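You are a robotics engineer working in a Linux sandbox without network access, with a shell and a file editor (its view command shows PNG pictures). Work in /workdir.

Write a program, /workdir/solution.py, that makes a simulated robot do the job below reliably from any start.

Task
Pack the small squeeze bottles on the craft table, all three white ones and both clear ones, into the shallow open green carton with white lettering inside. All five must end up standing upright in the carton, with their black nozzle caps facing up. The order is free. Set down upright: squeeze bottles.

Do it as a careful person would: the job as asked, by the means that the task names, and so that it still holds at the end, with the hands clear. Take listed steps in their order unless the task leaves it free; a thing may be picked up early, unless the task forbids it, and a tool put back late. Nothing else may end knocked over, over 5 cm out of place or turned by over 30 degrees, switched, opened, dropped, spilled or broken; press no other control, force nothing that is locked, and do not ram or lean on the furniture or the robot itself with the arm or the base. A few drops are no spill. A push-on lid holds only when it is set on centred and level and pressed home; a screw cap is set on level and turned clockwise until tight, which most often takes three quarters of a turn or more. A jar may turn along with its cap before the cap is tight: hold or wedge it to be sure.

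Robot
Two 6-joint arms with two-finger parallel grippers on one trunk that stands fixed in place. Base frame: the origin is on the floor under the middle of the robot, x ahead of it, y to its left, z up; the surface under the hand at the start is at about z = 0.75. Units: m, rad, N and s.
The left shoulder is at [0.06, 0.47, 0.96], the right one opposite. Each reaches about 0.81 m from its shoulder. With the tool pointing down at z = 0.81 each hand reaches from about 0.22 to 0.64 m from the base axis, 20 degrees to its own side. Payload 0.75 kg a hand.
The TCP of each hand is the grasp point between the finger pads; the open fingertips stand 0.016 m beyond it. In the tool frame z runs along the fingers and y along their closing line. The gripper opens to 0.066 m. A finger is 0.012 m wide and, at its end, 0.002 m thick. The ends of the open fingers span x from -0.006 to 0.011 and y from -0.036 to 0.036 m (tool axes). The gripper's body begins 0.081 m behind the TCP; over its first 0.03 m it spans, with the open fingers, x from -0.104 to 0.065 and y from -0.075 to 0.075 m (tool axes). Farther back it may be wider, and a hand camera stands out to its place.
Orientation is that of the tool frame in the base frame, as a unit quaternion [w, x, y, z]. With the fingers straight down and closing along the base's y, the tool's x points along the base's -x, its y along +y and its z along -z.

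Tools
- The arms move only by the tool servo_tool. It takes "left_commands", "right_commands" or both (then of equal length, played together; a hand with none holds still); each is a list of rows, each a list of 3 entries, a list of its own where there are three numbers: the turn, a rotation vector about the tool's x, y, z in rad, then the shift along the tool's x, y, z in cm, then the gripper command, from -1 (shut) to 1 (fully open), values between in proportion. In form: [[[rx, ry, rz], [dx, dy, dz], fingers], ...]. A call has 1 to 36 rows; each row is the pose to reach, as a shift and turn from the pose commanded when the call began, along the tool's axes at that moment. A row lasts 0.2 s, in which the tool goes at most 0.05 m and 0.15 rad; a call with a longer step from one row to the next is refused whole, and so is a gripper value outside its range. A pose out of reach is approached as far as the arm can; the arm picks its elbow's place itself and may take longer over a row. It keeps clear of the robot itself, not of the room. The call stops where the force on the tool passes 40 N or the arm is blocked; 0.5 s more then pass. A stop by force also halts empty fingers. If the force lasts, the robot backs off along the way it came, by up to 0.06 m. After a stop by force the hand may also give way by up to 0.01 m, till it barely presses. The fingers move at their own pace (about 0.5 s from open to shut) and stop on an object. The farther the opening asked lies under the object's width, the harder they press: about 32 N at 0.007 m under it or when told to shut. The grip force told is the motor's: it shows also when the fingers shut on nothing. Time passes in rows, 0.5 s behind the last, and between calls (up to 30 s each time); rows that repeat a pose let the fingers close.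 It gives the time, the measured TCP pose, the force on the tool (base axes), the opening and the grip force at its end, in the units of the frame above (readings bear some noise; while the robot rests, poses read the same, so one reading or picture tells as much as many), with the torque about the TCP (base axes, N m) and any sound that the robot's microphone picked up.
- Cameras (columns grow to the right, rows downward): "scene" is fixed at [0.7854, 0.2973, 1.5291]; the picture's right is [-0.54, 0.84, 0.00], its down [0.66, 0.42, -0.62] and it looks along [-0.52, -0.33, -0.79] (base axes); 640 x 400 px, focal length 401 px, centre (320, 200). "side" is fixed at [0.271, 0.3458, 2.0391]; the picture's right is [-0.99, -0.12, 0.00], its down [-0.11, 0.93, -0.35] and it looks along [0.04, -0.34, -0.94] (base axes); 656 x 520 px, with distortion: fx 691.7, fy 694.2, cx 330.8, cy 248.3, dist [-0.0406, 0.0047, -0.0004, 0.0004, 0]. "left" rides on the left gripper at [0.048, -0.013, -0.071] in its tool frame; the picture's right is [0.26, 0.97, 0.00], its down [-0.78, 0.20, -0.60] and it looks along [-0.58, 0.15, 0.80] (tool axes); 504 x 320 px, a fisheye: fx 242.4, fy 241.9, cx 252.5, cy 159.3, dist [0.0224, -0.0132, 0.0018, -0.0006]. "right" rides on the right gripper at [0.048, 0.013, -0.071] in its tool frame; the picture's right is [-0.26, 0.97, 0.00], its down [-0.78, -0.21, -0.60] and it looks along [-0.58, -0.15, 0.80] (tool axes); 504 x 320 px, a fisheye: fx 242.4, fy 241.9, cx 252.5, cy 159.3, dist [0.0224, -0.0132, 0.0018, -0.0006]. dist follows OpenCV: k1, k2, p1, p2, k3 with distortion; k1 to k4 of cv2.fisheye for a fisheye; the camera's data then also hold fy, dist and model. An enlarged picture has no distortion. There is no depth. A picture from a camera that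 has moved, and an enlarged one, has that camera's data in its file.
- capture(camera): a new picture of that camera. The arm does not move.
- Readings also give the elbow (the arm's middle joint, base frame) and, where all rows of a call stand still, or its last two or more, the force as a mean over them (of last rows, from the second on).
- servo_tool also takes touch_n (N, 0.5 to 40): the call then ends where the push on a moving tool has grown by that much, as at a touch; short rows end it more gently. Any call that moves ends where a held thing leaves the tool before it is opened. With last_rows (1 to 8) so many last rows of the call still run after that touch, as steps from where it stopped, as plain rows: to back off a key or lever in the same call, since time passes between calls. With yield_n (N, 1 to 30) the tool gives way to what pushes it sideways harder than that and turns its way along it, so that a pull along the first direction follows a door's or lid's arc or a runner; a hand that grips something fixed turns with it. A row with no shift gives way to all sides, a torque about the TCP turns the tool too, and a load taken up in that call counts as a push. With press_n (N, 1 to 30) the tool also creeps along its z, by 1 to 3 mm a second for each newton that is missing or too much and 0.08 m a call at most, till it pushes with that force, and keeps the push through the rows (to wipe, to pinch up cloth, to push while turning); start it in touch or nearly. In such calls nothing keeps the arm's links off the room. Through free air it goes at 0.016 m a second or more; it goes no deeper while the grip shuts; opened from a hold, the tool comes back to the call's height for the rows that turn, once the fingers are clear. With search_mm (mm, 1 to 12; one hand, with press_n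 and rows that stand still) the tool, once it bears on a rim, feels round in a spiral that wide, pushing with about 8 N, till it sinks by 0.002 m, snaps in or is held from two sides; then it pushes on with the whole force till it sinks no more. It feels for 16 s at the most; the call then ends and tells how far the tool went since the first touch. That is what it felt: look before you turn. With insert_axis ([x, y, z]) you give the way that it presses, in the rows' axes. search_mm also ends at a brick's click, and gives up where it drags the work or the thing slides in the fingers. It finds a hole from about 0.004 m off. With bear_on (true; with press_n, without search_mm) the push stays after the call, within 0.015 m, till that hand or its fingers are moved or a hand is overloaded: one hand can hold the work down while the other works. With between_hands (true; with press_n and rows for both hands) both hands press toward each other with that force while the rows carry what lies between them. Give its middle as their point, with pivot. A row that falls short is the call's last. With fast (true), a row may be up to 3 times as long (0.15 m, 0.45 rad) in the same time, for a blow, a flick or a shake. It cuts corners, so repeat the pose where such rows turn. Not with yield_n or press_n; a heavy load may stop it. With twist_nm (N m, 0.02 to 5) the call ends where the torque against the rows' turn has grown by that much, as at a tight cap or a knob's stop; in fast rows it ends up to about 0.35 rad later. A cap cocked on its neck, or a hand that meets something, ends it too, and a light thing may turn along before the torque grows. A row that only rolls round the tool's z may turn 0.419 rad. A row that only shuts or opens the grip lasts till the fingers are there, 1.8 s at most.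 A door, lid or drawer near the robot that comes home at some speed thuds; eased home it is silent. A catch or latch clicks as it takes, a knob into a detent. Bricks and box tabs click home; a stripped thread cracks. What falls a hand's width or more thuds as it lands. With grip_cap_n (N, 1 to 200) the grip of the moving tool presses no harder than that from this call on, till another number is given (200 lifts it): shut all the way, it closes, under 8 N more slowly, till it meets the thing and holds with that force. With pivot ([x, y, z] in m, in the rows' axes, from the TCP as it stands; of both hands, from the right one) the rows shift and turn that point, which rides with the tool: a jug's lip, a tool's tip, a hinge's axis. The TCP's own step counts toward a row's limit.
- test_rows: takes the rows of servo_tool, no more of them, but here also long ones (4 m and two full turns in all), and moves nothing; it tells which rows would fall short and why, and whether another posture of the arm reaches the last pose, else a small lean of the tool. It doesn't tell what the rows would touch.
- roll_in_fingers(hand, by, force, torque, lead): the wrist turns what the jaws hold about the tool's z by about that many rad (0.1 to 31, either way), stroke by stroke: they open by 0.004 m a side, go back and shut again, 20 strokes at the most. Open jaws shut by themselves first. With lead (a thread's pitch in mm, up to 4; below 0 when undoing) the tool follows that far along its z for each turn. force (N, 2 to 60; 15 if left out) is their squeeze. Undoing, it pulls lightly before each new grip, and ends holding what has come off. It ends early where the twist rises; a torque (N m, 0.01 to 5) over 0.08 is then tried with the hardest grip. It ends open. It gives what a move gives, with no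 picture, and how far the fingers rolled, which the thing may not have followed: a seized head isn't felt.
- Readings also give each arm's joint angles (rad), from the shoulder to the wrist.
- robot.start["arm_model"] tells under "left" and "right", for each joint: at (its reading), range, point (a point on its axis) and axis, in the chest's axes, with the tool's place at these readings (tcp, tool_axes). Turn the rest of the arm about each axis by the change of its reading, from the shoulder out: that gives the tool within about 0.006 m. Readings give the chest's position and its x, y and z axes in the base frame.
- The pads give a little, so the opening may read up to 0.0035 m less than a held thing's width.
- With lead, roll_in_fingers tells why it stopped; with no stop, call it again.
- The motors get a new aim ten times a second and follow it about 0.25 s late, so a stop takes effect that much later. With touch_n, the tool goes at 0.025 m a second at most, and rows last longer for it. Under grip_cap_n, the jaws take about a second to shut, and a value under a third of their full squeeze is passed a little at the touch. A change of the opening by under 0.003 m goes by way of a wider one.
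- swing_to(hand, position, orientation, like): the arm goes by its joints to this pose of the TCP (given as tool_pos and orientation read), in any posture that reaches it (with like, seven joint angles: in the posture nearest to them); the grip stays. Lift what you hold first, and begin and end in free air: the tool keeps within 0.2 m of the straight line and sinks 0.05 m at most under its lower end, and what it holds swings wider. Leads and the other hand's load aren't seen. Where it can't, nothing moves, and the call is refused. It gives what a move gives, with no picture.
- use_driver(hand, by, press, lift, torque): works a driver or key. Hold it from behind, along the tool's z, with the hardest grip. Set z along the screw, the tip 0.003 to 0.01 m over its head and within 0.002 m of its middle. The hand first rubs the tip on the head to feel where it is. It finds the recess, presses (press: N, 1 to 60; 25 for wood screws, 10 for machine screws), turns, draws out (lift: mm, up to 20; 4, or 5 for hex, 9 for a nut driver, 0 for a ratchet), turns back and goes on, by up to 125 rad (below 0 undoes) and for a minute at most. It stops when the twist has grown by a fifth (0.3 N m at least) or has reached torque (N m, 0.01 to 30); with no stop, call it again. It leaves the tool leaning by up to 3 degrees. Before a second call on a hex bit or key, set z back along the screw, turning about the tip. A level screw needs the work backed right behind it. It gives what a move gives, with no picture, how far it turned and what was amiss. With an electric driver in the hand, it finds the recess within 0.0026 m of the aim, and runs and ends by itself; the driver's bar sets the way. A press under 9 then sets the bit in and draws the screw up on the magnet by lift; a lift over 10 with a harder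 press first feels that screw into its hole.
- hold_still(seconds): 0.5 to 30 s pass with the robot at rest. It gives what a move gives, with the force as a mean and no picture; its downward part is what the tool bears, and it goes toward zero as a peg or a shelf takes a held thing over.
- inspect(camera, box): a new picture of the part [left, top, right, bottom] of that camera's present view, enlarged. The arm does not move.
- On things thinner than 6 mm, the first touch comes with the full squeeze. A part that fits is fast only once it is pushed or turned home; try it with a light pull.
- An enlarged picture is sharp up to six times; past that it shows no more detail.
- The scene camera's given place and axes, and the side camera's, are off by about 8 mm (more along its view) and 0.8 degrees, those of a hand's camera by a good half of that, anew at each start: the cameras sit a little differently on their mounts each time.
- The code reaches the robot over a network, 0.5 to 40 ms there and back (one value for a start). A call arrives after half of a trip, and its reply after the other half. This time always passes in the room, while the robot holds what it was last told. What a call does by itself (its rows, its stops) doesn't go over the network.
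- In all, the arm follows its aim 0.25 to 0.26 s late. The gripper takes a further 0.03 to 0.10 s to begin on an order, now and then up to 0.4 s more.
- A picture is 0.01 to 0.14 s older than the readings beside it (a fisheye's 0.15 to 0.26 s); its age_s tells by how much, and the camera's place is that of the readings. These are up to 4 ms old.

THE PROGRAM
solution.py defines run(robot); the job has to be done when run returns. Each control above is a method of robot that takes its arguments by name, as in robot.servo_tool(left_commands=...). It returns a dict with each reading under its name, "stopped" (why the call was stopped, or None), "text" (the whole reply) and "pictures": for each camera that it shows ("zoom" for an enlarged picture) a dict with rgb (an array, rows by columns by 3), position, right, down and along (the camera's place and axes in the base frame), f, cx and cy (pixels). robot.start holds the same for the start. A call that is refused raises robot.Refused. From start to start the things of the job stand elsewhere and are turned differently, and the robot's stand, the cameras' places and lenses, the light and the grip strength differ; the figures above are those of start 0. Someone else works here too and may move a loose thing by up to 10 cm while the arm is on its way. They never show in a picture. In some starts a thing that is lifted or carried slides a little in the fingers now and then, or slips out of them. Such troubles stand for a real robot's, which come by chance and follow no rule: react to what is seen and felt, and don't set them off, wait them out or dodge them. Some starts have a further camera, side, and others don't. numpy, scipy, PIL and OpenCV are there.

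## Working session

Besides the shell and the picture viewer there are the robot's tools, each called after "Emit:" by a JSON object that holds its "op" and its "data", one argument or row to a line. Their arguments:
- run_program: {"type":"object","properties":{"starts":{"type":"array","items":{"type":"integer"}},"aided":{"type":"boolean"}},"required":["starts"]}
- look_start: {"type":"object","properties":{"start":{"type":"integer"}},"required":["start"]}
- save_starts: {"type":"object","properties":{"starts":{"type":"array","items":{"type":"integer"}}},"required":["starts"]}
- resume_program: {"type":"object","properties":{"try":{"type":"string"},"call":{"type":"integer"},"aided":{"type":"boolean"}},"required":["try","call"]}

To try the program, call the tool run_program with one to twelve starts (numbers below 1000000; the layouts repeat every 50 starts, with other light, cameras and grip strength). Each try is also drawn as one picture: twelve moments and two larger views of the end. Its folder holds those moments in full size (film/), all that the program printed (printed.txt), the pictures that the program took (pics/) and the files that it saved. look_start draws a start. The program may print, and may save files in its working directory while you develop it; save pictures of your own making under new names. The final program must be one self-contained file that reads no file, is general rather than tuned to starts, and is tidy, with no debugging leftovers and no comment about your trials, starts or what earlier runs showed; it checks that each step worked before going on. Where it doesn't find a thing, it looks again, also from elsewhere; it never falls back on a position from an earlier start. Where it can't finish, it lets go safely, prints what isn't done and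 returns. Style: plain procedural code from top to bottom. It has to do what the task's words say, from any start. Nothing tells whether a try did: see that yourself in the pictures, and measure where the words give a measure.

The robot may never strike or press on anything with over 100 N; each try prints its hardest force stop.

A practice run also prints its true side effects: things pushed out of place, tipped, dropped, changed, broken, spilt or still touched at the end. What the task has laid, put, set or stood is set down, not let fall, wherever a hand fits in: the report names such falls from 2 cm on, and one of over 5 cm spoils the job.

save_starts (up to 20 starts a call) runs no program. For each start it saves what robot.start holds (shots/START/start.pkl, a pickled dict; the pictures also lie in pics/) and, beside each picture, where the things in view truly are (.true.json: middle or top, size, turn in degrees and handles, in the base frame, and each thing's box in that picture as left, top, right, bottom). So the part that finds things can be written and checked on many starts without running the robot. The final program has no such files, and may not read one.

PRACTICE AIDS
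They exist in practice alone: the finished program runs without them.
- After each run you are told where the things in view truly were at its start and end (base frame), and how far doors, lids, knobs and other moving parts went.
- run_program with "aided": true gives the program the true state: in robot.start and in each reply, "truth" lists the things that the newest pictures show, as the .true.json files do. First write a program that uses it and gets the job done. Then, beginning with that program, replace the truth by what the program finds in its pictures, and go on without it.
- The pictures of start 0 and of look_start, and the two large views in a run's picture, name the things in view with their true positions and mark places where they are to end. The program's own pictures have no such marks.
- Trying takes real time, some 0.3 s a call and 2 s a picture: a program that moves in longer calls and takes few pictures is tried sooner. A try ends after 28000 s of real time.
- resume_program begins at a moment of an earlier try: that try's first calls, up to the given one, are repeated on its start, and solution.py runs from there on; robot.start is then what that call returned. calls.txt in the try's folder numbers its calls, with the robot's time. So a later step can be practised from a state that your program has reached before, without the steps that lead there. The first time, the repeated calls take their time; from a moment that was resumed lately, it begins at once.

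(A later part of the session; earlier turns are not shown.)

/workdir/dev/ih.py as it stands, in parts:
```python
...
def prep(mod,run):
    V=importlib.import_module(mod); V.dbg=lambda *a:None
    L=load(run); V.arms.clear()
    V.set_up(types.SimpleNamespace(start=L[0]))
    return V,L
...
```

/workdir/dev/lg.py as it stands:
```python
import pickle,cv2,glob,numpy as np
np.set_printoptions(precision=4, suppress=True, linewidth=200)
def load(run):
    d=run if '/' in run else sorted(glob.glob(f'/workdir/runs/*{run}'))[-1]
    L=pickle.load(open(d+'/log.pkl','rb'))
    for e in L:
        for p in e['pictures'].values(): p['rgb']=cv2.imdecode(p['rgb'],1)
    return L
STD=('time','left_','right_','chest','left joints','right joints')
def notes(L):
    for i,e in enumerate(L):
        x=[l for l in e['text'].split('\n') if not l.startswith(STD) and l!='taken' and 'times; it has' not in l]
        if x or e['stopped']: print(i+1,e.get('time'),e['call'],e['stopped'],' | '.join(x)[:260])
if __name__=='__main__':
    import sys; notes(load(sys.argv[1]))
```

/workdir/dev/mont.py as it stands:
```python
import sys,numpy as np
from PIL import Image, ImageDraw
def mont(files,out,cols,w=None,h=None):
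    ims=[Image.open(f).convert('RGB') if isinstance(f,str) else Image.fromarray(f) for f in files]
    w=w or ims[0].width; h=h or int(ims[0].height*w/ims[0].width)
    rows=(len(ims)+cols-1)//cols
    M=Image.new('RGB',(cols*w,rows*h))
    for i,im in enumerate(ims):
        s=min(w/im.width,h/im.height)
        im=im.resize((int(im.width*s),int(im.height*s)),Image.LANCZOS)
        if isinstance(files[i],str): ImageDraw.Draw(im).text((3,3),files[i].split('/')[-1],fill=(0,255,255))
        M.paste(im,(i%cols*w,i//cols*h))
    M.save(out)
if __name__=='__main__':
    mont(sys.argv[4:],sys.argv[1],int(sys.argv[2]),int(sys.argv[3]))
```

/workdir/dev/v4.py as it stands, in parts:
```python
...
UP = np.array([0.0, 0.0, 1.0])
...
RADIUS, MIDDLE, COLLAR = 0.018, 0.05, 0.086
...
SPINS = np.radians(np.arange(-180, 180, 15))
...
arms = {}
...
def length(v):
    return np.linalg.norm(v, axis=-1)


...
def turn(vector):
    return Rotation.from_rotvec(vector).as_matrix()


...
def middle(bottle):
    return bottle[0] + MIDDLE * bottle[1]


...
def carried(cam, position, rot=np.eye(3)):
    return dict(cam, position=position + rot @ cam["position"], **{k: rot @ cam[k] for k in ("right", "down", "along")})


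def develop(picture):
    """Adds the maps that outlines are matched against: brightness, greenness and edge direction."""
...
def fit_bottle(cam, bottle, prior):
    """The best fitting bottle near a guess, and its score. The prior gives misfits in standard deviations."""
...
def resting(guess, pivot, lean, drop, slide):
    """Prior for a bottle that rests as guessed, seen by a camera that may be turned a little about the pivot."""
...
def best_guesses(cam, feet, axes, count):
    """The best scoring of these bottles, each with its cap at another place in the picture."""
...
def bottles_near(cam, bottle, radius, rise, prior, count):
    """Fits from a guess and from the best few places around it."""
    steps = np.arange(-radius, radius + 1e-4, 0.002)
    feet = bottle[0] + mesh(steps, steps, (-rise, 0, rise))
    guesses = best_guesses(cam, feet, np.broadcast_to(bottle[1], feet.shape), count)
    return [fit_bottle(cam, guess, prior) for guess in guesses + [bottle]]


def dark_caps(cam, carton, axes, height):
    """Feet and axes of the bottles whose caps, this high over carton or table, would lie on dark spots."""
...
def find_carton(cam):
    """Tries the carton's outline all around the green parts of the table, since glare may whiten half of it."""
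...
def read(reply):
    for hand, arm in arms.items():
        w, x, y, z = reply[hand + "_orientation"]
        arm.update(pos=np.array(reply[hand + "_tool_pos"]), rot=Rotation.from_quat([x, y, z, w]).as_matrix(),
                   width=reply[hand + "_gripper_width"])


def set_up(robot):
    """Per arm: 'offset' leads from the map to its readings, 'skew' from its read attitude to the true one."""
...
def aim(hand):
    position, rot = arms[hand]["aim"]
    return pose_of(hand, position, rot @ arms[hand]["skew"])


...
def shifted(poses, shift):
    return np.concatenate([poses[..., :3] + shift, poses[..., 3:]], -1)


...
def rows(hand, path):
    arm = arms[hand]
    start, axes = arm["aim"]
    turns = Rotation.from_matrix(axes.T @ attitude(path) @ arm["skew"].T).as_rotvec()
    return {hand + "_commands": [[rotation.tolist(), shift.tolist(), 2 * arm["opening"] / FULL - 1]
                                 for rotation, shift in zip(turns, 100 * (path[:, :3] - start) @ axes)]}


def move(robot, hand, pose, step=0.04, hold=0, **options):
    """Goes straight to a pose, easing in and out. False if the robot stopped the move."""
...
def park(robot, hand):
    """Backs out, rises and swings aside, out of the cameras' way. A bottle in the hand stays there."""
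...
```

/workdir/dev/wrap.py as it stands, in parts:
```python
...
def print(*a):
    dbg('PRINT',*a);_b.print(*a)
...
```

```bash
cd /workdir && f(){ awk -v a=$2 -v b=$3 '{n=substr($2,2)+0; if(n>=a&&n<=b)print}' runs/010_start$1/dbg.txt | grep -v "bottle s.*\] \[" | cut -c1-${4:-210}; }; echo 156; f 156 62 84; echo 157; f 157 243 264; echo 155; f 155 47 57;  f 155 76 114
```

```text
156
 105.1 #62 look 0.04 tcp [0.3705 0.3801 0.9305] [ 1. -3. -4.][-0.6 -0.8 -0. ] 0.92 [ 1. -3. -3.][-0.6 -0.6 -0. ] 0.92
 106.6 #63 move left [ 0.3769  0.358   0.8667 -1.1342  0.      0.3491] err [ 3.3 -0.9  6.9] F [3.4, -0.3, 7.4] w 0.06 
 107.6 #65 look 0.016 tcp [0.38   0.3569 0.8729] [-0. -4.  2.][-0.4  0.6 -0. ] 0.89 [-0. -4.  2.][-0.4  0.7 -0. ] 0.89 [-0. -4.  2.][-0.4  0.7 -0. ] 0.89
 109.0 #66 move left [ 0.3786  0.3437  0.8295 -1.1342  0.      0.3491] err [ 3.6 -1.4  7.1] F [3.9, 0.3, 7.2] w 0.06 
 110.0 #68 look 0.01 tcp [0.3819 0.3417 0.8361] [-1. -3.  2.][-0.3  0.9 -0. ] 0.86 [-1. -3.  2.][-0.3  0.8 -0. ] 0.86 [-1. -3.  2.][-0.3  0.8 -0. ] 0.86
 111.3 #69 move left [ 0.3826  0.3317  0.7984 -1.1342  0.      0.3491] err [ 0.2 -0.   4.9] F [-5.3, 2.3, 6.1] w 0.06 
 112.0 #70 move left [ 0.3857  0.3297  0.8    -1.1342  0.      0.3491] err [ 0.3 -0.1  4. ] F [-12.9, 5.1, 2.9] w 0.06 
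 113.0 #72 look 0.01 tcp [0.3865 0.3293 0.8039] [-0. -2.  0.][-0.3  1.3 -0. ] 0.86 [-0. -2.  0.][-0.2  1.3 -0. ] 0.86 [-0. -2.  0.][-0.3  1.3 -0. ] 0.86
 116.0 #73 move left [ 0.3857  0.3297  0.8    -1.1342  0.      0.3491] err [ 1.3 -1.6  4.3] F [-5.4, 2.4, 3.9] w 0.0347 
 119.0 #74 STOPPED stopped in row 12 (left hand): the held thing left the tool; the commanded pose is now the measured one
 119.0 #74 move left [ 0.3857  0.3297  0.995  -1.1342  0.      0.3491] err [ -0.7   0.4 -10.9] F [2.4, 0.6, 6.8] w 0.0005 
 119.0 #74 PICK FAILED
 119.8 #75 move left [ 0.385   0.3301  1.     -1.1331 -0.0204  0.3442] err [ -3.    0.1 -10.9] F [-4.9, 1.6, -7.9] w 0.0005 
 123.5 #76 move left [0.2902 0.4699 1.06   0.     0.     0.    ] err [  0.1  -1.5 -10.5] F [1.2, -0.9, -10.0] w 0.066 
 127.0 #78 move left [0.1746 0.6694 1.06   1.05   0.     0.    ] err [-1.7 -4.1 -3.6] F [-4.8, -10.1, -7.9] w 0.066 
 127.0 #79 carton scene [0.4378 0.052  0.8659] 0.92188025
 127.0 #79 bottle scene [ 0.3744 -0.2307  0.7494]  0.8846 0.8846
 127.0 #79 bottle scene [ 0.3168 -0.1236  0.7496]  0.8799 0.8799
 127.0 #79 bottle scene [0.354  0.345  0.7498]  0.8651 0.8651
 127.0 #79 bottle scene [0.2567 0.3115 0.75  ]  0.8612 0.8612
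 127.0 #84 carton side [0.4529 0.0396 0.8562] 0.87340516
157
 349.0 #243 look 0.04 tcp [0.2813 0.3278 0.9315] [0. 1. 1.][-1.6  2.7 -0.1] 0.87 [0. 1. 1.][-1.4  2.6 -0.1] 0.87
 350.0 #244 move left [ 0.2763  0.3364  0.925  -1.5354  0.      0.1745] err [ 0.4 -0.7 -0.3] F [12.3, -4.9, 1.0] w 0.0595 
 351.1 #245 move left [ 0.2761  0.3297  0.8831 -1.5354  0.      0.1745] err [ 2.9 -0.8  7.2] F [2.3, 0.5, 8.0] w 0.0595 
 352.1 #247 look 0.016 tcp [0.2787 0.329  0.8895] [2. 2. 1.][-0.6 -0.8 -0. ] 0.91 [2. 2. 1.][-0.7 -0.7 -0. ] 0.91 [2. 2. 1.][-0.6 -0.7 -0. ] 0.91
 353.6 #248 move left [ 0.2747  0.323   0.838  -1.5354  0.      0.1745] err [ 2.5 -1.2  6.7] F [3.7, 0.0, 7.4] w 0.0595 
 354.6 #250 look 0.01 tcp [0.2769 0.3219 0.844 ] [1. 1. 0.][-0.2  0.2 -0. ] 0.91 [1. 1. 0.][-0.2  0.1 -0. ] 0.91 [1. 1. 0.][-0.2  0.2 -0. ] 0.91
 356.0 #251 move left [ 0.2759  0.318   0.8043 -1.5354  0.      0.1745] err [ 3.5 -1.8  6.7] F [3.8, 0.6, 8.1] w 0.0595 
 357.1 #253 look 0.01 tcp [0.2791 0.3163 0.8105] [ 1.  1. -0.][-0.4 -0.3 -0. ] 0.85 [ 1.  1. -0.][-0.4 -0.5 -0. ] 0.86 [ 1.  1. -0.][-0.4 -0.3 -0. ] 0.85
 359.8 #254 move left [ 0.2759  0.318   0.8043 -1.5354  0.      0.1745] err [ 3.  -1.4  5.4] F [2.9, 0.2, 6.7] w 0.0339 
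 362.4 #255 STOPPED stopped in row 10 (left hand): the held thing left the tool; the commanded pose is now the measured one
 362.4 #255 move left [ 0.2759  0.318   0.995  -1.5354  0.      0.1745] err [  1.1  -0.4 -49. ] F [1.0, -1.0, 6.7] w 0 
 362.4 #255 PICK FAILED
 363.5 #256 move left [ 0.277   0.3176  1.     -1.5352 -0.0067  0.1746] err [ -2.4   1.  -13.1] F [-0.3, -0.3, -9.0] w 0 
 367.7 #257 move left [0.2898 0.4699 1.0601 0.     0.     0.    ] err [-2.1 -1.4 -6.2] F [-8.9, -0.5, -9.2] w 0.066 
 371.4 #259 move left [0.1742 0.6694 1.0601 1.05   0.     0.    ] err [-0.5 -3.6 -3.9] F [-6.5, -8.4, -7.1] w 0.066 
 371.4 #260 carton scene [0.4253 0.041  2.9401] 0.7468047
 371.4 #260 bottle scene [ 0.3065 -0.2372  0.7498]  0.8121 0.8121
 371.4 #260 bottle scene [0.2628 0.275  0.7497]  0.8007 0.8007
 371.4 #261 bottle scene [0.4359 0.0672 0.7737]  0.6695 0.6765
 371.4 #262 bottle scene [ 0.4877 -0.0021  0.7737]  0.6663 0.6799
 371.4 #263 bottle scene [0.4993 0.0482 0.7739]  0.6337 0.5497
155
  80.3 #47 carton scene [0.5033 0.041  2.9016] 0.9606975
  80.3 #47 bottle scene [0.3311 0.2497 0.7502]  0.9111 0.9111
  80.3 #47 bottle scene [0.3429 0.3095 0.75  ]  0.8947 0.8947
  80.3 #47 bottle scene [0.2904 0.1192 0.7501]  0.8877 0.8877
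  80.3 #47 bottle scene [ 0.3748 -0.2069  0.7499]  0.8764 0.8764
  80.3 #47 bottle scene [ 0.327  -0.1461  0.7499]  0.8608 0.8608
  80.3 #47 plan 10.14 right [ 0.3744 -0.2048  0.8076  1.7434  0.      0.7854] [ 0.5643 -0.0065  0.8318  0.4822  0.      0.7854]
  88.0 #49 move right [ 0.29 -0.47  1.06  0.    0.    0.  ] err [-5.6 -1.2 -1.9] F [-11.9, -0.9, -6.8] w 0.06 
  93.9 #50 move right [ 0.4148 -0.3381  0.985   1.7434  0.      0.7854] err [-2.3 -0.7  2.1] F [-16.4, -0.6, -2.2] w 0.06 
  94.8 #51 move right [ 0.4148 -0.3381  0.925   1.7434  0.      0.7854] err [2.1 0.1 8. ] F [3.2, -0.7, 5.7] w 0.06 
  96.8 #54 look 0.04 tcp [ 0.4161 -0.3377  0.9314] [  7. -24.  -1.][-1.2  0.1 -0. ] 0.24 [ 8. -1.  2.][-4.  -0.7 -0.1] 0.22
  96.8 #54 PICK FAILED
  98.2 #55 move right [ 0.4148 -0.3381  1.      1.7434  0.      0.7854] err [ -1.9   0.7 -10.8] F [-1.9, 0.2, -10.4] w 0.06 
 104.1 #56 move right [ 0.29 -0.47  1.06  0.    0.    0.  ] err [ 0.5 -0.6 -5.9] F [-1.8, 1.7, -9.4] w 0.066 
 106.9 #57 move right [ 0.1744 -0.6695  1.06   -1.05    0.      0.    ] err [-2.   2.7 -6.8] F [-4.9, 9.2, -6.5] w 0.066 
 132.2 #76 move right [ 0.3524 -0.1743  0.7969 -0.4279  0.      0.7854] err [1.3 2.1 5.2] F [-5.4, -10.2, 4.9] w 0.0335 
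 135.1 #77 move right [ 0.3524 -0.1743  0.995  -0.4279  0.      0.7854] err [ -0.7  -0.8 -12.5] F [0.9, -1.7, -10.6] w 0.0335 
 138.3 #78 move right [ 0.5867 -0.0253  0.985   0.4823  0.0103  0.7892] err [-1.7  1.7  3.2] F [-26.7, -24.0, -8.7] w 0.0335 
 139.3 #80 held [-2.9 -1.5  2.7] local [ 7.1 -0.3  1.7] axis [-3.9 -2.9] 0.8927 w 0.0335
 140.4 #81 move right [ 0.5878 -0.0251  0.9614  0.4821  0.0024  0.7032] err [-2.4  0.8  9. ] F [3.3, 4.5, 2.1] w 0.0335 ['right hand out of reach, approached as far as the arm can: row 2 (row 2: the arm is stre
 142.9 #83 STOPPED stopped in row 5 (right hand): the force on the tool passed its limit at 40 N (the readings are from after the stop); the commanded pose is now the measured one
 142.9 #83 move right [ 0.5865 -0.0232  0.8602  0.4821  0.0024  0.7032] err [-2.  -0.4 37.6] F [-20.6, -20.1, -4.8] w 0.0335 
 142.9 #83 PUT FAILED
 143.8 #84 move right [ 0.5845 -0.0236  1.      0.4837  0.001   0.6866] err [  0.3  -1.3 -52.5] F [-13.9, -14.3, -1.8] w 0.0335 ['right hand out of reach, approached as far as the arm can: row 2 (row 2: the arm
 147.8 #85 move right [ 0.29 -0.47  1.06  0.    0.    0.  ] err [  2.9  -0.9 -60.8] F [14.4, 0.7, 2.3] w 0.0335 
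 151.4 #87 move right [ 0.1744 -0.6695  1.06   -1.05    0.      0.    ] err [-0.4  4.8 -4. ] F [-6.0, 11.4, -7.4] w 0.0335 
 151.4 #88 carton scene [0.5033 0.0409 2.9025] 0.96082306
 151.4 #88 bottle scene [0.331  0.2496 0.7501]  0.9105 0.9105
 151.4 #88 bottle scene [0.3428 0.3093 0.7501]  0.8935 0.8935
 151.4 #88 bottle scene [0.2906 0.1192 0.7501]  0.8894 0.8894
 151.4 #88 bottle scene [ 0.3745 -0.2071  0.7498]  0.8699 0.8699
 151.4 #88 plan 13.06 right [0. 0. 0. 0. 0. 0.] [0.5193 0.0049 0.8318 0.8021 0.     0.7854]
 158.3 #90 move right [ 0.29 -0.47  1.06  0.    0.    0.  ] err [-5.9  0.3 -3.6] F [-11.6, -1.0, -8.2] w 0.0335 
 163.5 #91 move right [ 0.541  -0.0113  0.985   0.802   0.0024  0.7032] err [ -0.9  -2.2 -12.1] F [-26.7, -25.2, -8.7] w 0.0335 
 164.5 #93 held [ 0.   0.  -0.2] local [ 7.  -0.3  1.6] axis [1.2 1.2] 0.9005 w 0.0335
 165.3 #94 move right [ 0.5417 -0.0094  0.9768  0.8021  0.0018  0.7075] err [  0.4  -1.9 -10.5] F [10.1, 7.7, 5.7] w 0.0335 
 168.5 #96 move right [ 0.5409 -0.0114  0.8601  0.8021  0.0018  0.7075] err [-1.8 -1.2 -5.4] F [5.2, 5.9, 6.7] w 0.0335 
 169.2 #97 move right [ 0.5428 -0.0101  0.8705  0.8021  0.0018  0.7075] err [ -5.1  -4.1 -15.6] F [-19.6, -19.2, -1.5] w 0.0335 
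 169.9 #98 move right [ 0.546  -0.0073  0.8801  0.8021  0.0018  0.7075] err [ -4.5  -3.4 -12. ] F [-22.5, -21.9, -0.9] w 0.0335 
 172.0 #101 held [ 0.3  0.1 -0.1] local [ 7.2 -0.3  1.5] axis [0.9 0.8] 0.8578 w 0.0335
 172.0 #101 align right [ 0.6 11.   6.2] [-4.8 -0.5  1.6] 0.35821047 offset [20.9 -7.1  6.5]
 172.0 #101 goal [0.5178 0.0034 0.774 ] local [-0.023  0.033]
 173.2 #102 move right [0.5459 0.0028 0.8681 0.8021 0.0013 0.7085] err [-2.1 -2.5 -5.8] F [4.9, 5.1, 5.2] w 0.0335 
 173.9 #103 move right [0.5438 0.0023 0.8622 0.8021 0.0013 0.7085] err [-1.1 -2.5 -7. ] F [6.7, 5.8, 4.8] w 0.0335 
 174.8 #104 move right [0.5438 0.0023 0.8562 0.8021 0.0013 0.7085] err [-1.  -2.1 -5.9] F [5.3, 5.6, 5.0] w 0.0335 
 174.8 #104 down 4.9 h 13.91
 175.7 #105 move right [0.5438 0.0023 0.8502 0.8021 0.0013 0.7085] err [-1.  -2.  -6.4] F [5.3, 5.3, 5.8] w 0.0335 
 175.7 #105 down 6.5 h 7.411
 176.6 #106 move right [0.5438 0.0023 0.8442 0.8021 0.0013 0.7085] err [-1.4 -2.2 -6. ] F [5.8, 4.2, 4.3] w 0.0335 
 176.6 #106 down 5.6 h 1.811
 177.6 #107 move right [0.5438 0.0023 0.8382 0.8021 0.0013 0.7085] err [-1.  -1.7 -4. ] F [-0.5, -1.1, 6.4] w 0.0335 
 177.6 #107 down 4 h -2.189
 178.5 #108 move right [0.5438 0.0023 0.8322 0.8021 0.0013 0.7085] err [ 0.3 -0.9  1.6] F [-5.3, -6.0, 9.9] w 0.0335 
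 178.5 #108 down 0.4 h -2.589
 180.0 #109 move right [0.5438 0.0023 0.8322 0.8021 0.0013 0.7085] err [-1.1 -2.  -7.9] F [-11.5, -10.9, 2.9] w 0.0607 
 182.7 #110 move right [ 0.4886 -0.055   0.94    0.8021  0.0013  0.7085] err [ -1.9  -0.1 -28.1] F [16.7, 15.6, -4.7] w 0.0607 
 183.8 #111 move right [ 0.4886 -0.055   1.      0.8021  0.0013  0.7085] err [ -3.4  -1.6 -36.3] F [-0.8, -1.5, -9.1] w 0.0607 
 187.6 #112 move right [ 0.29 -0.47  1.06  0.    0.    0.  ] err [ 4.   1.3 -4.6] F [14.0, 1.5, 4.8] w 0.066 
 190.3 #113 move right [ 0.1744 -0.6695  1.06   -1.05    0.      0.    ] err [-1.9  4.4 -3.8] F [-4.3, 10.6, -7.6] w 0.066 
 190.3 #114 carton scene [0.505  0.043  2.9025] 0.9576219
 190.3 #114 bottle scene [0.3311 0.2496 0.7502]  0.9113 0.9113
 190.3 #114 bottle scene [0.343  0.3095 0.7501]  0.8955 0.8955
 190.3 #114 bottle scene [0.2903 0.1193 0.75  ]  0.8863 0.8863
 190.3 #114 bottle scene [ 0.3745 -0.2071  0.7498]  0.8693 0.8693
 190.3 #114 bottle scene [0.5166 0.0136 0.7742]  0.8221 0.8221
 190.3 #114 plan 12.42 left [ 0.3426  0.3082  0.8062 -1.8251  0.      1.1345] [ 0.58    0.0575  0.8301 -1.4547  0.      1.1345]
```

```bash
cd /workdir && f(){ awk -v a=$2 -v b=$3 '{n=substr($2,2)+0; if(n>=a&&n<=b)print}' runs/010_start$1/dbg.txt | grep -v "bottle s.*\] \[" | sed -E "s/'bottle'.*'take'/'take'/; s/array//g" | cut -c1-${4:-210}; }; echo 150; f 150 286 297 260| grep -v " bottle "; echo 156; f 156 198 430 250 | grep -E "aside|FAILED|look|STOP|plan|UNREA" | awk 'NR<=14 || /FAILED|STOP/' ; python3 - <<'EOF'
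import sys;sys.path.insert(0,'dev')
from lg import *
L=load('010_start155')
for n in (78,81,83,84,85,86,87,90,91):
    e=L[n-1];print(n,e['call'],e['right_tool_pos'],e['right_joint angles'],' | '.join(l for l in e['text'].split('\n') if not l.startswith(STD))[:420])
EOF
```

```text
150
 398.6 #286 UNREACHABLE right hand would fall short: row 12 (row 12: the arm would meet the robot's body; short by 0.048 m and 0.0 rad; another posture of the arm reaches the last pose)
 398.6 #286 aside 4.714 {'hand': 'right', 'take': ([ 0.2535, -0.2772,  0.7731,  1.0397, -0.0007, -0.2491]), 'goal': (([ 0.3669, -0.0862,  0.768 ]), ([-0.7374, -0.6755,  0.    ])), 'put': ([ 0.335 , -0.1154,  0.774 ,  0.7416,  0.0008, -0.2618])}
 405.8 #288 move right [ 0.29   -0.4699  1.06    0.      0.      0.    ] err [-2.6 -0.6  0.1] F [-9.3, -0.8, -5.9] w 0.0597 
 409.2 #289 move right [ 0.2662 -0.2413  0.985   1.0397 -0.0007 -0.2491] err [-0.5 -1.5  0.6] F [-7.2, -10.9, -4.9] w 0.0597 
 410.1 #290 move right [ 0.2662 -0.2413  0.925   1.0397 -0.0007 -0.2491] err [0.6 0.3 6.5] F [0.9, 1.0, 6.4] w 0.0597 
 411.9 #293 look 0.04 tcp [ 0.2666 -0.2412  0.93  ] [  3.  -8. -22.][-1.9  1.2  0.7] 0.90 [  3.  -7. -22.][-1.8  1.1  0.7] 0.90 [  3.  -7. -22.][-1.8  1.1  1.3] 0.90 [  3.  -7. -21.][-1.7  1.   0.7] 0.89
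 414.0 #294 move right [ 0.2605 -0.2613  0.832   1.0038 -0.0007 -0.2725] err [2.2 4.3 4.3] F [0.6, 1.5, 7.1] w 0.0597 
 415.0 #296 look 0.016 tcp [ 0.2623 -0.2578  0.8354] [-3. -0.  3.][ 0.2 -0.1 -0.1] 0.56 [-3. -0.  2.][ 0.1 -0.1  0.9] 0.56
 415.0 #296 PICK FAILED
 417.5 #297 move right [ 0.2744 -0.2393  0.94    1.0038 -0.0007 -0.2725] err [-0.6 -2.7 -7.4] F [1.4, 0.1, -8.4] w 0.0597 
156
 278.4 #208 plan 0.8181 left [ 0.2596  0.3119  0.8086  0.1074 -0.      0.3491] [ 0.3847  0.036   0.8325 -0.9287  0.      0.3491]
 293.8 #215 look 0.04 tcp [0.2335 0.2951 0.9263] [ 30. -11.  12.][-3.7  2.5 -0.2] 0.90 [-8. -9. -0.][-0.4  3.2 -0.1] -0.01
 297.1 #219 look 0.016 tcp [0.2734 0.2914 0.8838] [-7. -3.  1.][-1.5 -0.2 -0. ] 0.89 [-6. -3.  1.][-1.5 -0.1 -0. ] 0.89
 299.4 #222 look 0.01 tcp [0.2784 0.2908 0.8441] [-4. -4.  0.][ 1.4  0.7 -0. ] 0.91 [-4. -4.  1.][ 1.4  0.7 -0. ] 0.91 [-4. -4.  0.][ 1.4  0.8 -0. ] 0.91
 301.5 #225 look 0.01 tcp [0.2852 0.2871 0.8107] [-2. -2. -0.][ 0.8  0.9 -0. ] 0.85 [-2. -2. -0.][ 0.8  0.9 -0. ] 0.85
 335.3 #258 aside 6.913 {'hand': 'left', 'take': ([ 0.2259, -0.0295,  0.7742,  0.3572, -0.267 , -0.2773]), 'goal': (([0.3169, 0.1462, 0.768 ]), ([-0.7374,  0.6755,  0.    ])), 'put': ([ 0.285 ,  0.1754,  0.774 , -0.7416, -0.0007, -0.2618])}
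 352.5 #265 look 0.04 tcp [0.2718 0.0155 0.9234] [-17.   6. -28.][ 3.6  0.2 18.8] 0.39 [-22.   5. -14.][10.4  5.6 33.9] 0.41
 352.5 #265 PICK FAILED
 360.1 #276 aside 7.085 {'hand': 'left', 'take': ([ 0.2202, -0.0311,  0.7757, -2.7762,  0.267 ,  0.2759]), 'goal': (([0.3169, 0.1538, 0.768 ]), ([-0.7374, -0.6755,  0.    ])), 'put': ([ 0.2807,  0.1207,  0.7755, -2.4   ,  0.0041,  0.2618])}
 360.1 #277 UNREACHABLE left hand would fall short: row 6, 7, 8, 9, 10, 11, 12, 13, 14, 15, 16, 17, 18, 19, 20, 21, 22, 23, 24 (row 6: joint 6 at its end (1 is at the shoulder); short by 0.039 m and 1.326 rad; another posture of the arm reaches the l
 360.1 #278 UNREACHABLE left hand would fall short: row 6, 7, 8, 9, 10, 11, 12, 13, 14, 15 (row 6: joint 6 at its end (1 is at the shoulder); short by 0.039 m and 1.326 rad; another posture of the arm reaches the last pose)
 360.1 #278 aside 9.053 {'hand': 'left', 'take': ([ 0.2165, -0.0326,  0.7752, -2.7762,  0.267 ,  0.0142]), 'goal': (([0.3169, 0.1538, 0.768 ]), ([-0.7374, -0.6755,  0.    ])), 'put': ([ 0.2778,  0.118 ,  0.775 , -2.4   ,  0.0041, -0.    ])}
 360.1 #279 UNREACHABLE left hand would fall short: row 6, 7, 8, 9, 10, 11, 12, 13, 14, 15, 16, 17, 18, 19, 20, 21, 22, 23, 24 (row 6: joint 6 at its end (1 is at the shoulder); short by 0.045 m and 1.484 rad; another posture of the arm reaches the l
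 360.1 #280 UNREACHABLE left hand would fall short: row 6, 7, 8, 9, 10, 11, 12, 13, 14, 15 (row 6: joint 6 at its end (1 is at the shoulder); short by 0.045 m and 1.484 rad; another posture of the arm reaches the last pose)
 381.4 #294 PICK FAILED
 408.9 #324 PICK FAILED
 437.8 #355 PICK FAILED
 464.9 #383 PICK FAILED
 494.1 #414 PICK FAILED
78 servo_tool [0.585, -0.0236, 0.9882] [0.754, 0.92, 0.0, 0.48, -0.19, 1.107, 0.284] 
81 servo_tool [0.5854, -0.0243, 0.9704] [0.75, 1.037, 0.0, 0.288, -0.173, 1.237, 0.255] right hand out of reach, approached as far as the arm can: row 2 (row 2: the arm is stretched; short by 0.007 m and 0.035 rad)
83 servo_tool [0.5845, -0.0236, 0.8978] [0.75, 1.016, 0.0, 0.557, -0.182, 1.035, 0.293] stops so far: 1, the hardest at 40 N | stopped in row 5 (right hand): the force on the tool passed its limit at 40 N (the readings are from after the stop); the commanded pose is now the measured one
84 servo_tool [0.5848, -0.0249, 0.9475] [0.749, 1.063, 0.0, 0.298, -0.169, 1.236, 0.257] right hand out of reach, approached as far as the arm can: row 2 (row 2: the arm is stretched; short by 0.008 m and 0.0 rad) | stops so far: 1, the hardest at 40 N
85 servo_tool [0.2929, -0.4709, 0.9992] [-0.01, -0.319, 0.0, 2.112, 0.007, 1.459, -0.045] stops so far: 1, the hardest at 40 N
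86 swing_to [0.2902, -0.4697, 1.0496] [0.014, -0.321, 0.0, 1.948, -0.014, 1.672, -0.019] stops so far: 1, the hardest at 40 N
87 servo_tool [0.174, -0.6647, 1.056] [-1.026, -0.346, 0.0, 1.946, -0.017, 1.686, -0.014] stops so far: 1, the hardest at 40 N
90 servo_tool [0.2841, -0.4697, 1.0564] [0.012, -0.353, 0.0, 1.951, -0.012, 1.686, -0.014] stops so far: 1, the hardest at 40 N
91 servo_tool [0.5401, -0.0135, 0.9729] [0.757, 0.81, 0.0, 0.698, 0.007, 1.082, -0.066] stops so far: 1, the hardest at 40 N
```

```bash
cd /workdir && python3 - <<'EOF'
import sys;sys.path.insert(0,'dev')
from lg import *
import mont
ims=[]
L=load('010_start155');ims.append(L[53]['pictures']['right']['rgb'])
L=load('010_start150');
for n in range(287,297):
    if 'right' in L[n-1]['pictures'] and L[n-1]['call']=='capture': ims.append(L[n-1]['pictures']['right']['rgb']);print(n)
L=load('010_start156')
c=[i for i,e in enumerate(L) if e['call']=='capture' and 'scene' in e['pictures']]
ims.append(L[c[-1]]['pictures']['scene']['rgb'])
ims.append('runs/010_start156/film/'+sorted(__import__('os').listdir('runs/010_start156/film'))[-1])
mont.mont(ims,'/tmp/a.png',2,760,480)
EOF
```

```text
293
296
```

View /tmp/a.png

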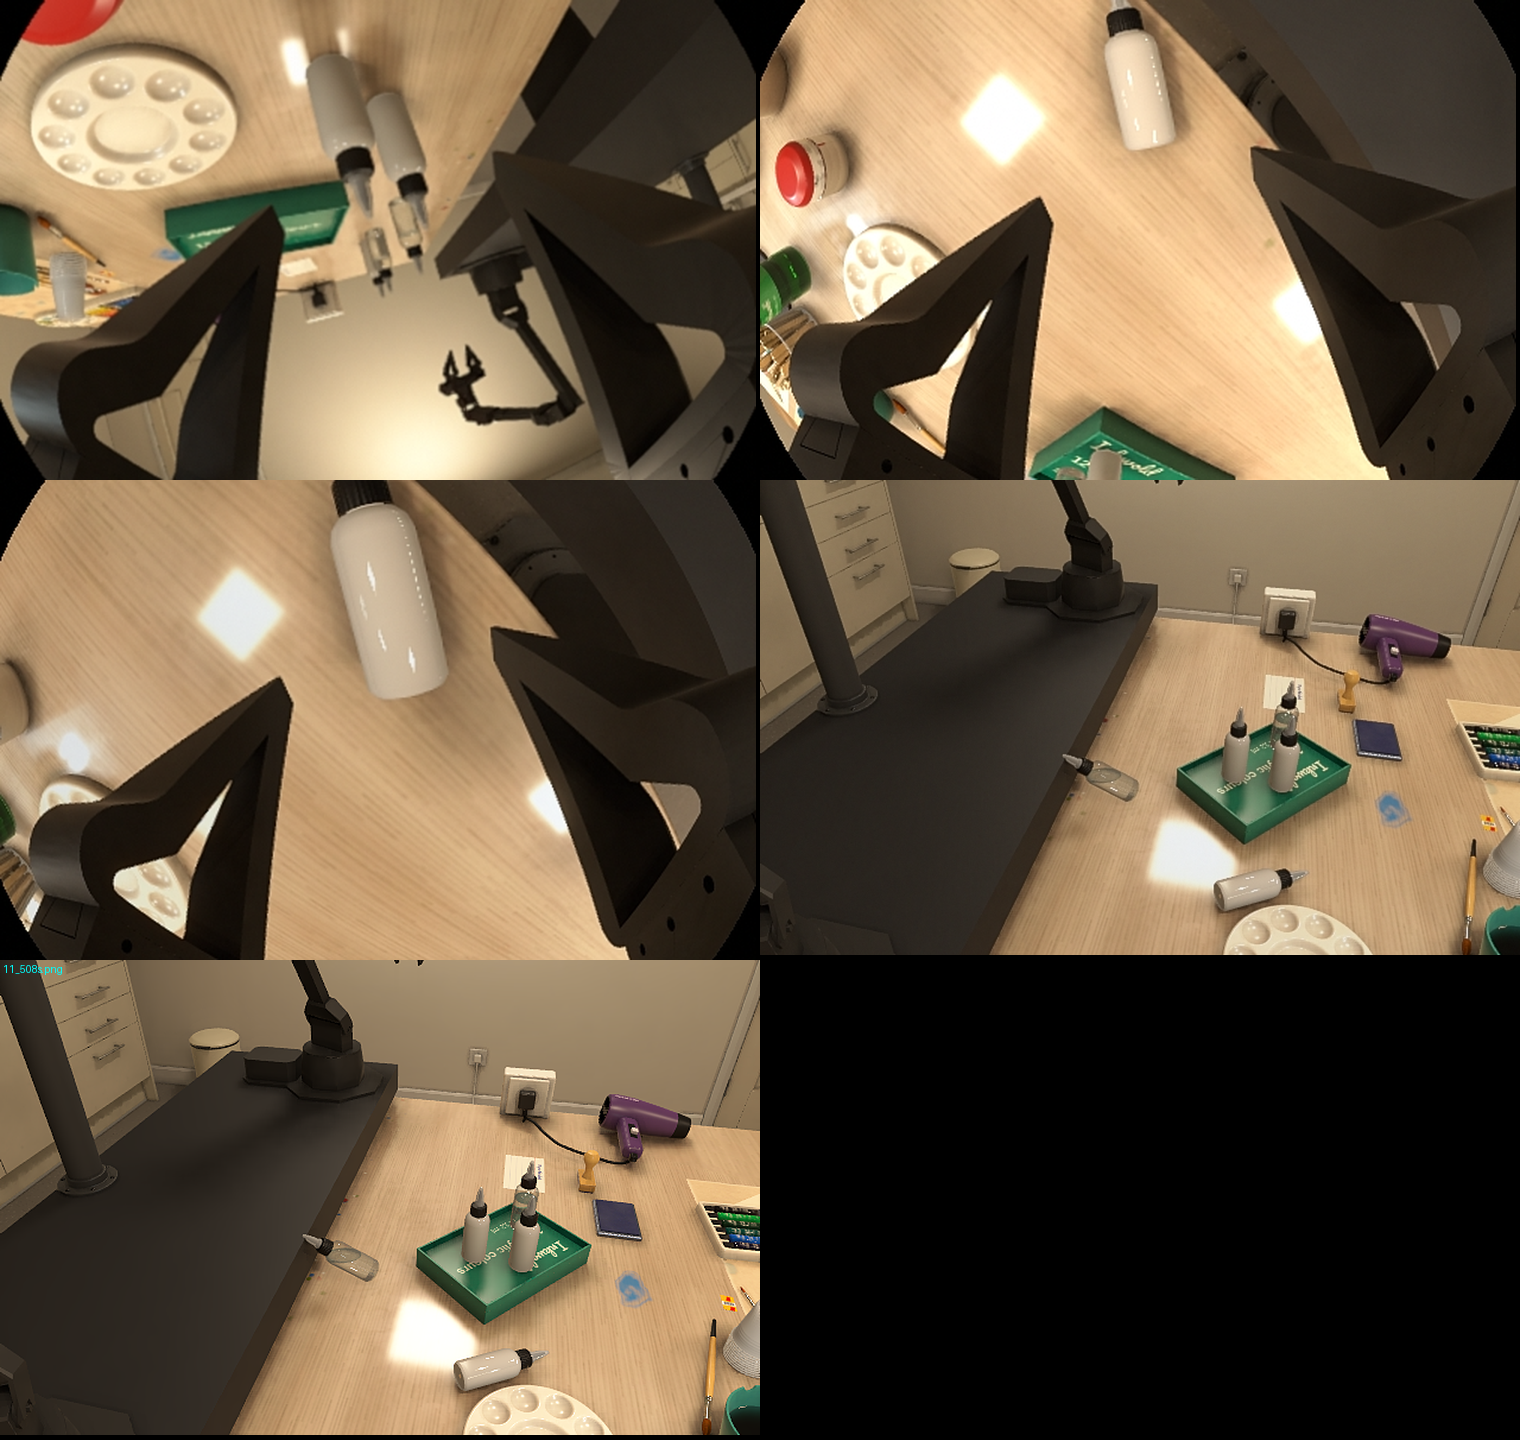

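```bash
cd /workdir && grep -E "align " runs/010_start155/dbg.txt | head -3; cat > t30.py <<'EOF'
from dev.ih import *
import v4 as V
from v4 import *
V,L=prep('v4','010_start155')
e=L[53];V.read(e);arm=V.arms['right']
cam=carried(dict(develop(e['pictures']['right']),**arm['mount'],range=.42,lean=.04),arm['pos'],arm['rot'])
g=(np.array([0.3748,-0.2069,0.75]),UP)
for f in bottles_near(cam,g,0.07,0.02,resting(g,arm['pos'],0.1,0.01,1),4): print(np.round(1000*(f[0][0]-g[0])),np.degrees(f[0][1][:2]).round(1),f[1])
# pitch families
for run in ('150','152','153','156'):
    L=load('010_start'+run); seen=set()
    for i,e in enumerate(L):
        if e['call']!='capture' or not e.get('truth'): continue
        for name in ('scene','side'):
            if name not in e['pictures']: continue
            T=[t for t in e['truth'] if 'squeeze' in t['name'] and t['tilt']>20]
            key=(name,tuple(tuple(np.round(t['centre'],2)) for t in T))
            if not T or key in seen or abs(e['left_tool_pos'][1])<0.6 or abs(e['right_tool_pos'][1])<0.6: continue
            seen.add(key)
            cam=dict(develop(e['pictures'][name]),range=2,lean=.01);c,_=find_carton(cam)
            for t in T:
                out=[]
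                for p in (0,0.28,0.55):
                    axes=turn(np.outer(SPINS,UP))@[np.cos(p),0,np.sin(p)]
                    feet,axes=dark_caps(cam,c,axes,RADIUS*np.cos(p)+COLLAR*np.sin(p))
                    F=[fit_bottle(cam,g,resting(g,g[0],.01,.001,1)) for g in best_guesses(cam,feet,axes,12)]
                    F=[f for f in F if length(middle(f[0])-t['centre'])<0.08 ]
                    out.append('%.2f'%max([f[1] for f in F]+[0]))
                print(run,i+1,name,t['name'][:5],t['centre'],t['tilt'],out)
EOF
python3 t30.py
```

```text
  21.8 #11 align left [ 16.3 -16.7  -0.8] [-1.1  1.4  1.6] 0.77270216 offset [ 16.3 -16.7  -0.8]
  37.0 #19 align right [ 20.3 -18.1   0.4] [-2.8 -3.5  0.8] 0.7205608 offset [ 20.3 -18.1   0.4]
 172.0 #101 align right [ 0.6 11.   6.2] [-4.8 -0.5  1.6] 0.35821047 offset [20.9 -7.1  6.5]Traceback (most recent call last):
  File "/workdir/t30.py", line 5, in <module>
    e=L[53];V.read(e);arm=V.arms['right']
            ~~~~~~^^^
  File "/workdir/dev/v4.py", line 404, in read
    w, x, y, z = reply[hand + "_orientation"]
                 ~~~~~^^^^^^^^^^^^^^^^^^^^^^^
KeyError: 'left_orientation'
```

```bash
cd /workdir && sed -i 's/e=L\[53\];V.read(e)/e=L[53];V.read(L[52])/' t30.py && python3 t30.py
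```

```text
[42. 14. 23.] [-1.5 -4.8] 0.7491800492038043
[62. 15. 43.] [-1.1 -7.1] 0.3612332001280807
[ -3.  27. -14.] [-7.1  1.1] 0.17415259529066357Traceback (most recent call last):
  File "/workdir/t30.py", line 18, in <module>
    if not T or key in seen or abs(e['left_tool_pos'][1])<0.6 or abs(e['right_tool_pos'][1])<0.6: continue
                                   ~^^^^^^^^^^^^^^^^^
KeyError: 'left_tool_pos'
```

```bash
cd /workdir && sed -i "s/abs(e\['left_tool_pos'\]\[1\])<0.6 or abs(e\['right_tool_pos'\]\[1\])<0.6/not parked(L,i)/; s/^# pitch families/def parked(L,i):\n    e=[x for x in L[:i] if 'left_tool_pos' in x][-1];return abs(e['left_tool_pos'][1])>0.6 and abs(e['right_tool_pos'][1])>0.6/" t30.py && python3 t30.py
```

```text
[42. 14. 23.] [-1.5 -4.8] 0.7491800492038043
[62. 15. 43.] [-1.1 -7.1] 0.3612332001280807
[ -3.  27. -14.] [-7.1  1.1] 0.17415259529066357
150 46 scene white [0.247, -0.288, 0.767] 91 ['0.77', '0.71', '0.54']
150 151 scene white [0.36, -0.281, 0.767] 91 ['0.76', '0.71', '0.54']
150 151 scene white [0.247, -0.288, 0.767] 91 ['0.77', '0.71', '0.55']
152 150 scene clear [0.471, 0.26, 0.767] 90 ['0.90', '0.82', '0.72']
153 49 scene white [0.399, -0.205, 0.767] 91 ['0.80', '0.66', '0.55']
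156 49 scene clear [0.23, -0.04, 0.79] 51 ['0.48', '0.75', '0.84']
156 54 side clear [0.23, -0.04, 0.79] 51 ['0.74', '0.80', '0.88']
156 200 scene white [0.446, -0.172, 0.767] 91 ['0.85', '0.65', '0.47']
156 200 scene clear [0.231, -0.04, 0.789] 51 ['0.00', '0.74', '0.82']
156 207 side white [0.446, -0.172, 0.767] 91 ['0.84', '0.80', '0.71']
156 207 side clear [0.231, -0.04, 0.789] 51 ['0.74', '0.81', '0.90']
```

```bash
cd /workdir && sed '/^def run(robot)/,$d' dev/v4.py > solution.py && cat >> solution.py <<'EOF'
def dbg(*a): pass
def run(robot):
    set_up(robot)
    park(robot,'left')
    hand='right';arm=arms[hand]
    move(robot,hand,np.array([0.45,-0.47,1.06,0,0,0]))
    a=aim(hand)
    path=np.array([shifted(a,[d,0,0]) for d in (0.03,0.06,0.09,0.12,0.15,0.18,0.15,0.12,0.09,0.06)])
    r=robot.servo_tool(**rows(hand,path))
    print(r['right_tool_pos'],r['stopped'],[l for l in r['text'].split('\n') if 'row' in l])
    r=robot.servo_tool(right_commands=[[[0,0,0],[2*k,0,0],1] for k in range(1,6)])
    print('10 cm back',r['right_tool_pos'],r['stopped'],[l for l in r['text'].split('\n') if 'row' in l])
    r=robot.servo_tool(right_commands=[[[0,0,0],[3*k,0,3*min(k,4)],1] for k in range(1,14)])
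    print('to body',r['right_tool_pos'],r['stopped'],[l for l in r['text'].split('\n') if 'row' in l])
EOF
```

```text
(no output)
```

Emit:
{"op": "run_program", "data": {
  "starts": [0],
  "aided": true
}}

```text
start 0: the program ran to its end; ended at 15 s after 6 calls; force stops 0; side effects: none; picture: runs/011_start0/film.png
truly, at the start (base frame, m): white squeeze bottle middle [0.418, -0.248, 0.794], turned -172.0 degrees; green paint carton middle [0.548, 0.026, 0.768], turned 95.0 degrees; clear squeeze bottle middle [0.414, 0.125, 0.794], turned -29.0 degrees; white squeeze bottle middle [0.277, -0.226, 0.794], turned 92.0 degrees; white squeeze bottle middle [0.31, 0.067, 0.794], turned 116.0 degrees; clear squeeze bottle middle [0.42, -0.159, 0.794], turned 145.0 degrees; nozzle cap middle [0.418, -0.248, 0.85], turned -172.0 degrees; nozzle cap middle [0.42, -0.159, 0.85], turned 145.0 degrees; nozzle cap middle [0.31, 0.067, 0.85], turned 116.0 degrees; nozzle cap middle [0.277, -0.226, 0.85], turned 92.0 degrees; nozzle cap middle [0.414, 0.125, 0.85], turned -29.0 degrees; spare palette middle [0.555, -0.315, 0.756], turned 180.0 degrees; dial middle [0.5, -0.47, 0.798], turned to 0.0 degrees (shut 0.0, open 355.0); kitchen timer middle [0.5, -0.47, 0.767], turned -90.0 degrees; bottle cap middle [0.673, -0.464, 0.945], turned 170.0 degrees; green soda bottle middle [0.673, -0.464, 0.849], turned 170.0 degrees
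truly, at the end (base frame, m): white squeeze bottle middle [0.418, -0.248, 0.794], turned -172.0 degrees; green paint carton middle [0.548, 0.026, 0.768], turned 95.0 degrees; clear squeeze bottle middle [0.414, 0.125, 0.794], turned -29.0 degrees; white squeeze bottle middle [0.277, -0.226, 0.794], turned 92.0 degrees; white squeeze bottle middle [0.31, 0.067, 0.794], turned 116.0 degrees; clear squeeze bottle middle [0.42, -0.159, 0.794], turned 145.0 degrees; nozzle cap middle [0.277, -0.226, 0.85], turned 92.0 degrees; nozzle cap middle [0.418, -0.248, 0.85], turned -172.0 degrees; dial middle [0.5, -0.47, 0.798], turned to 0.0 degrees (shut 0.0, open 355.0); kitchen timer middle [0.5, -0.47, 0.767], turned -90.0 degrees; stoneware jar middle [0.505, -0.62, 0.802], turned -180.0 degrees; nozzle cap middle [0.42, -0.159, 0.85], turned 145.0 degrees
truly, parts that move: dial turns from 0 (shut) to 355 (open) degrees: 0 at the start, 0 to 0 on the way, 0 at the end
[0.585, -0.4703, 1.0629] None ['right hand out of reach, approached as far as the arm can: row 5 (row 5: the arm is stretched; short by 0.015 m and 0.0 rad)']
10 cm back [0.4896, -0.4697, 1.052] None []
to body [0.139, -0.468, 0.94] None ["right hand out of reach, approached as far as the arm can: row 12 (row 12: the arm would meet the robot's body; short by 0.011 m and 0.0 rad)"]
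```

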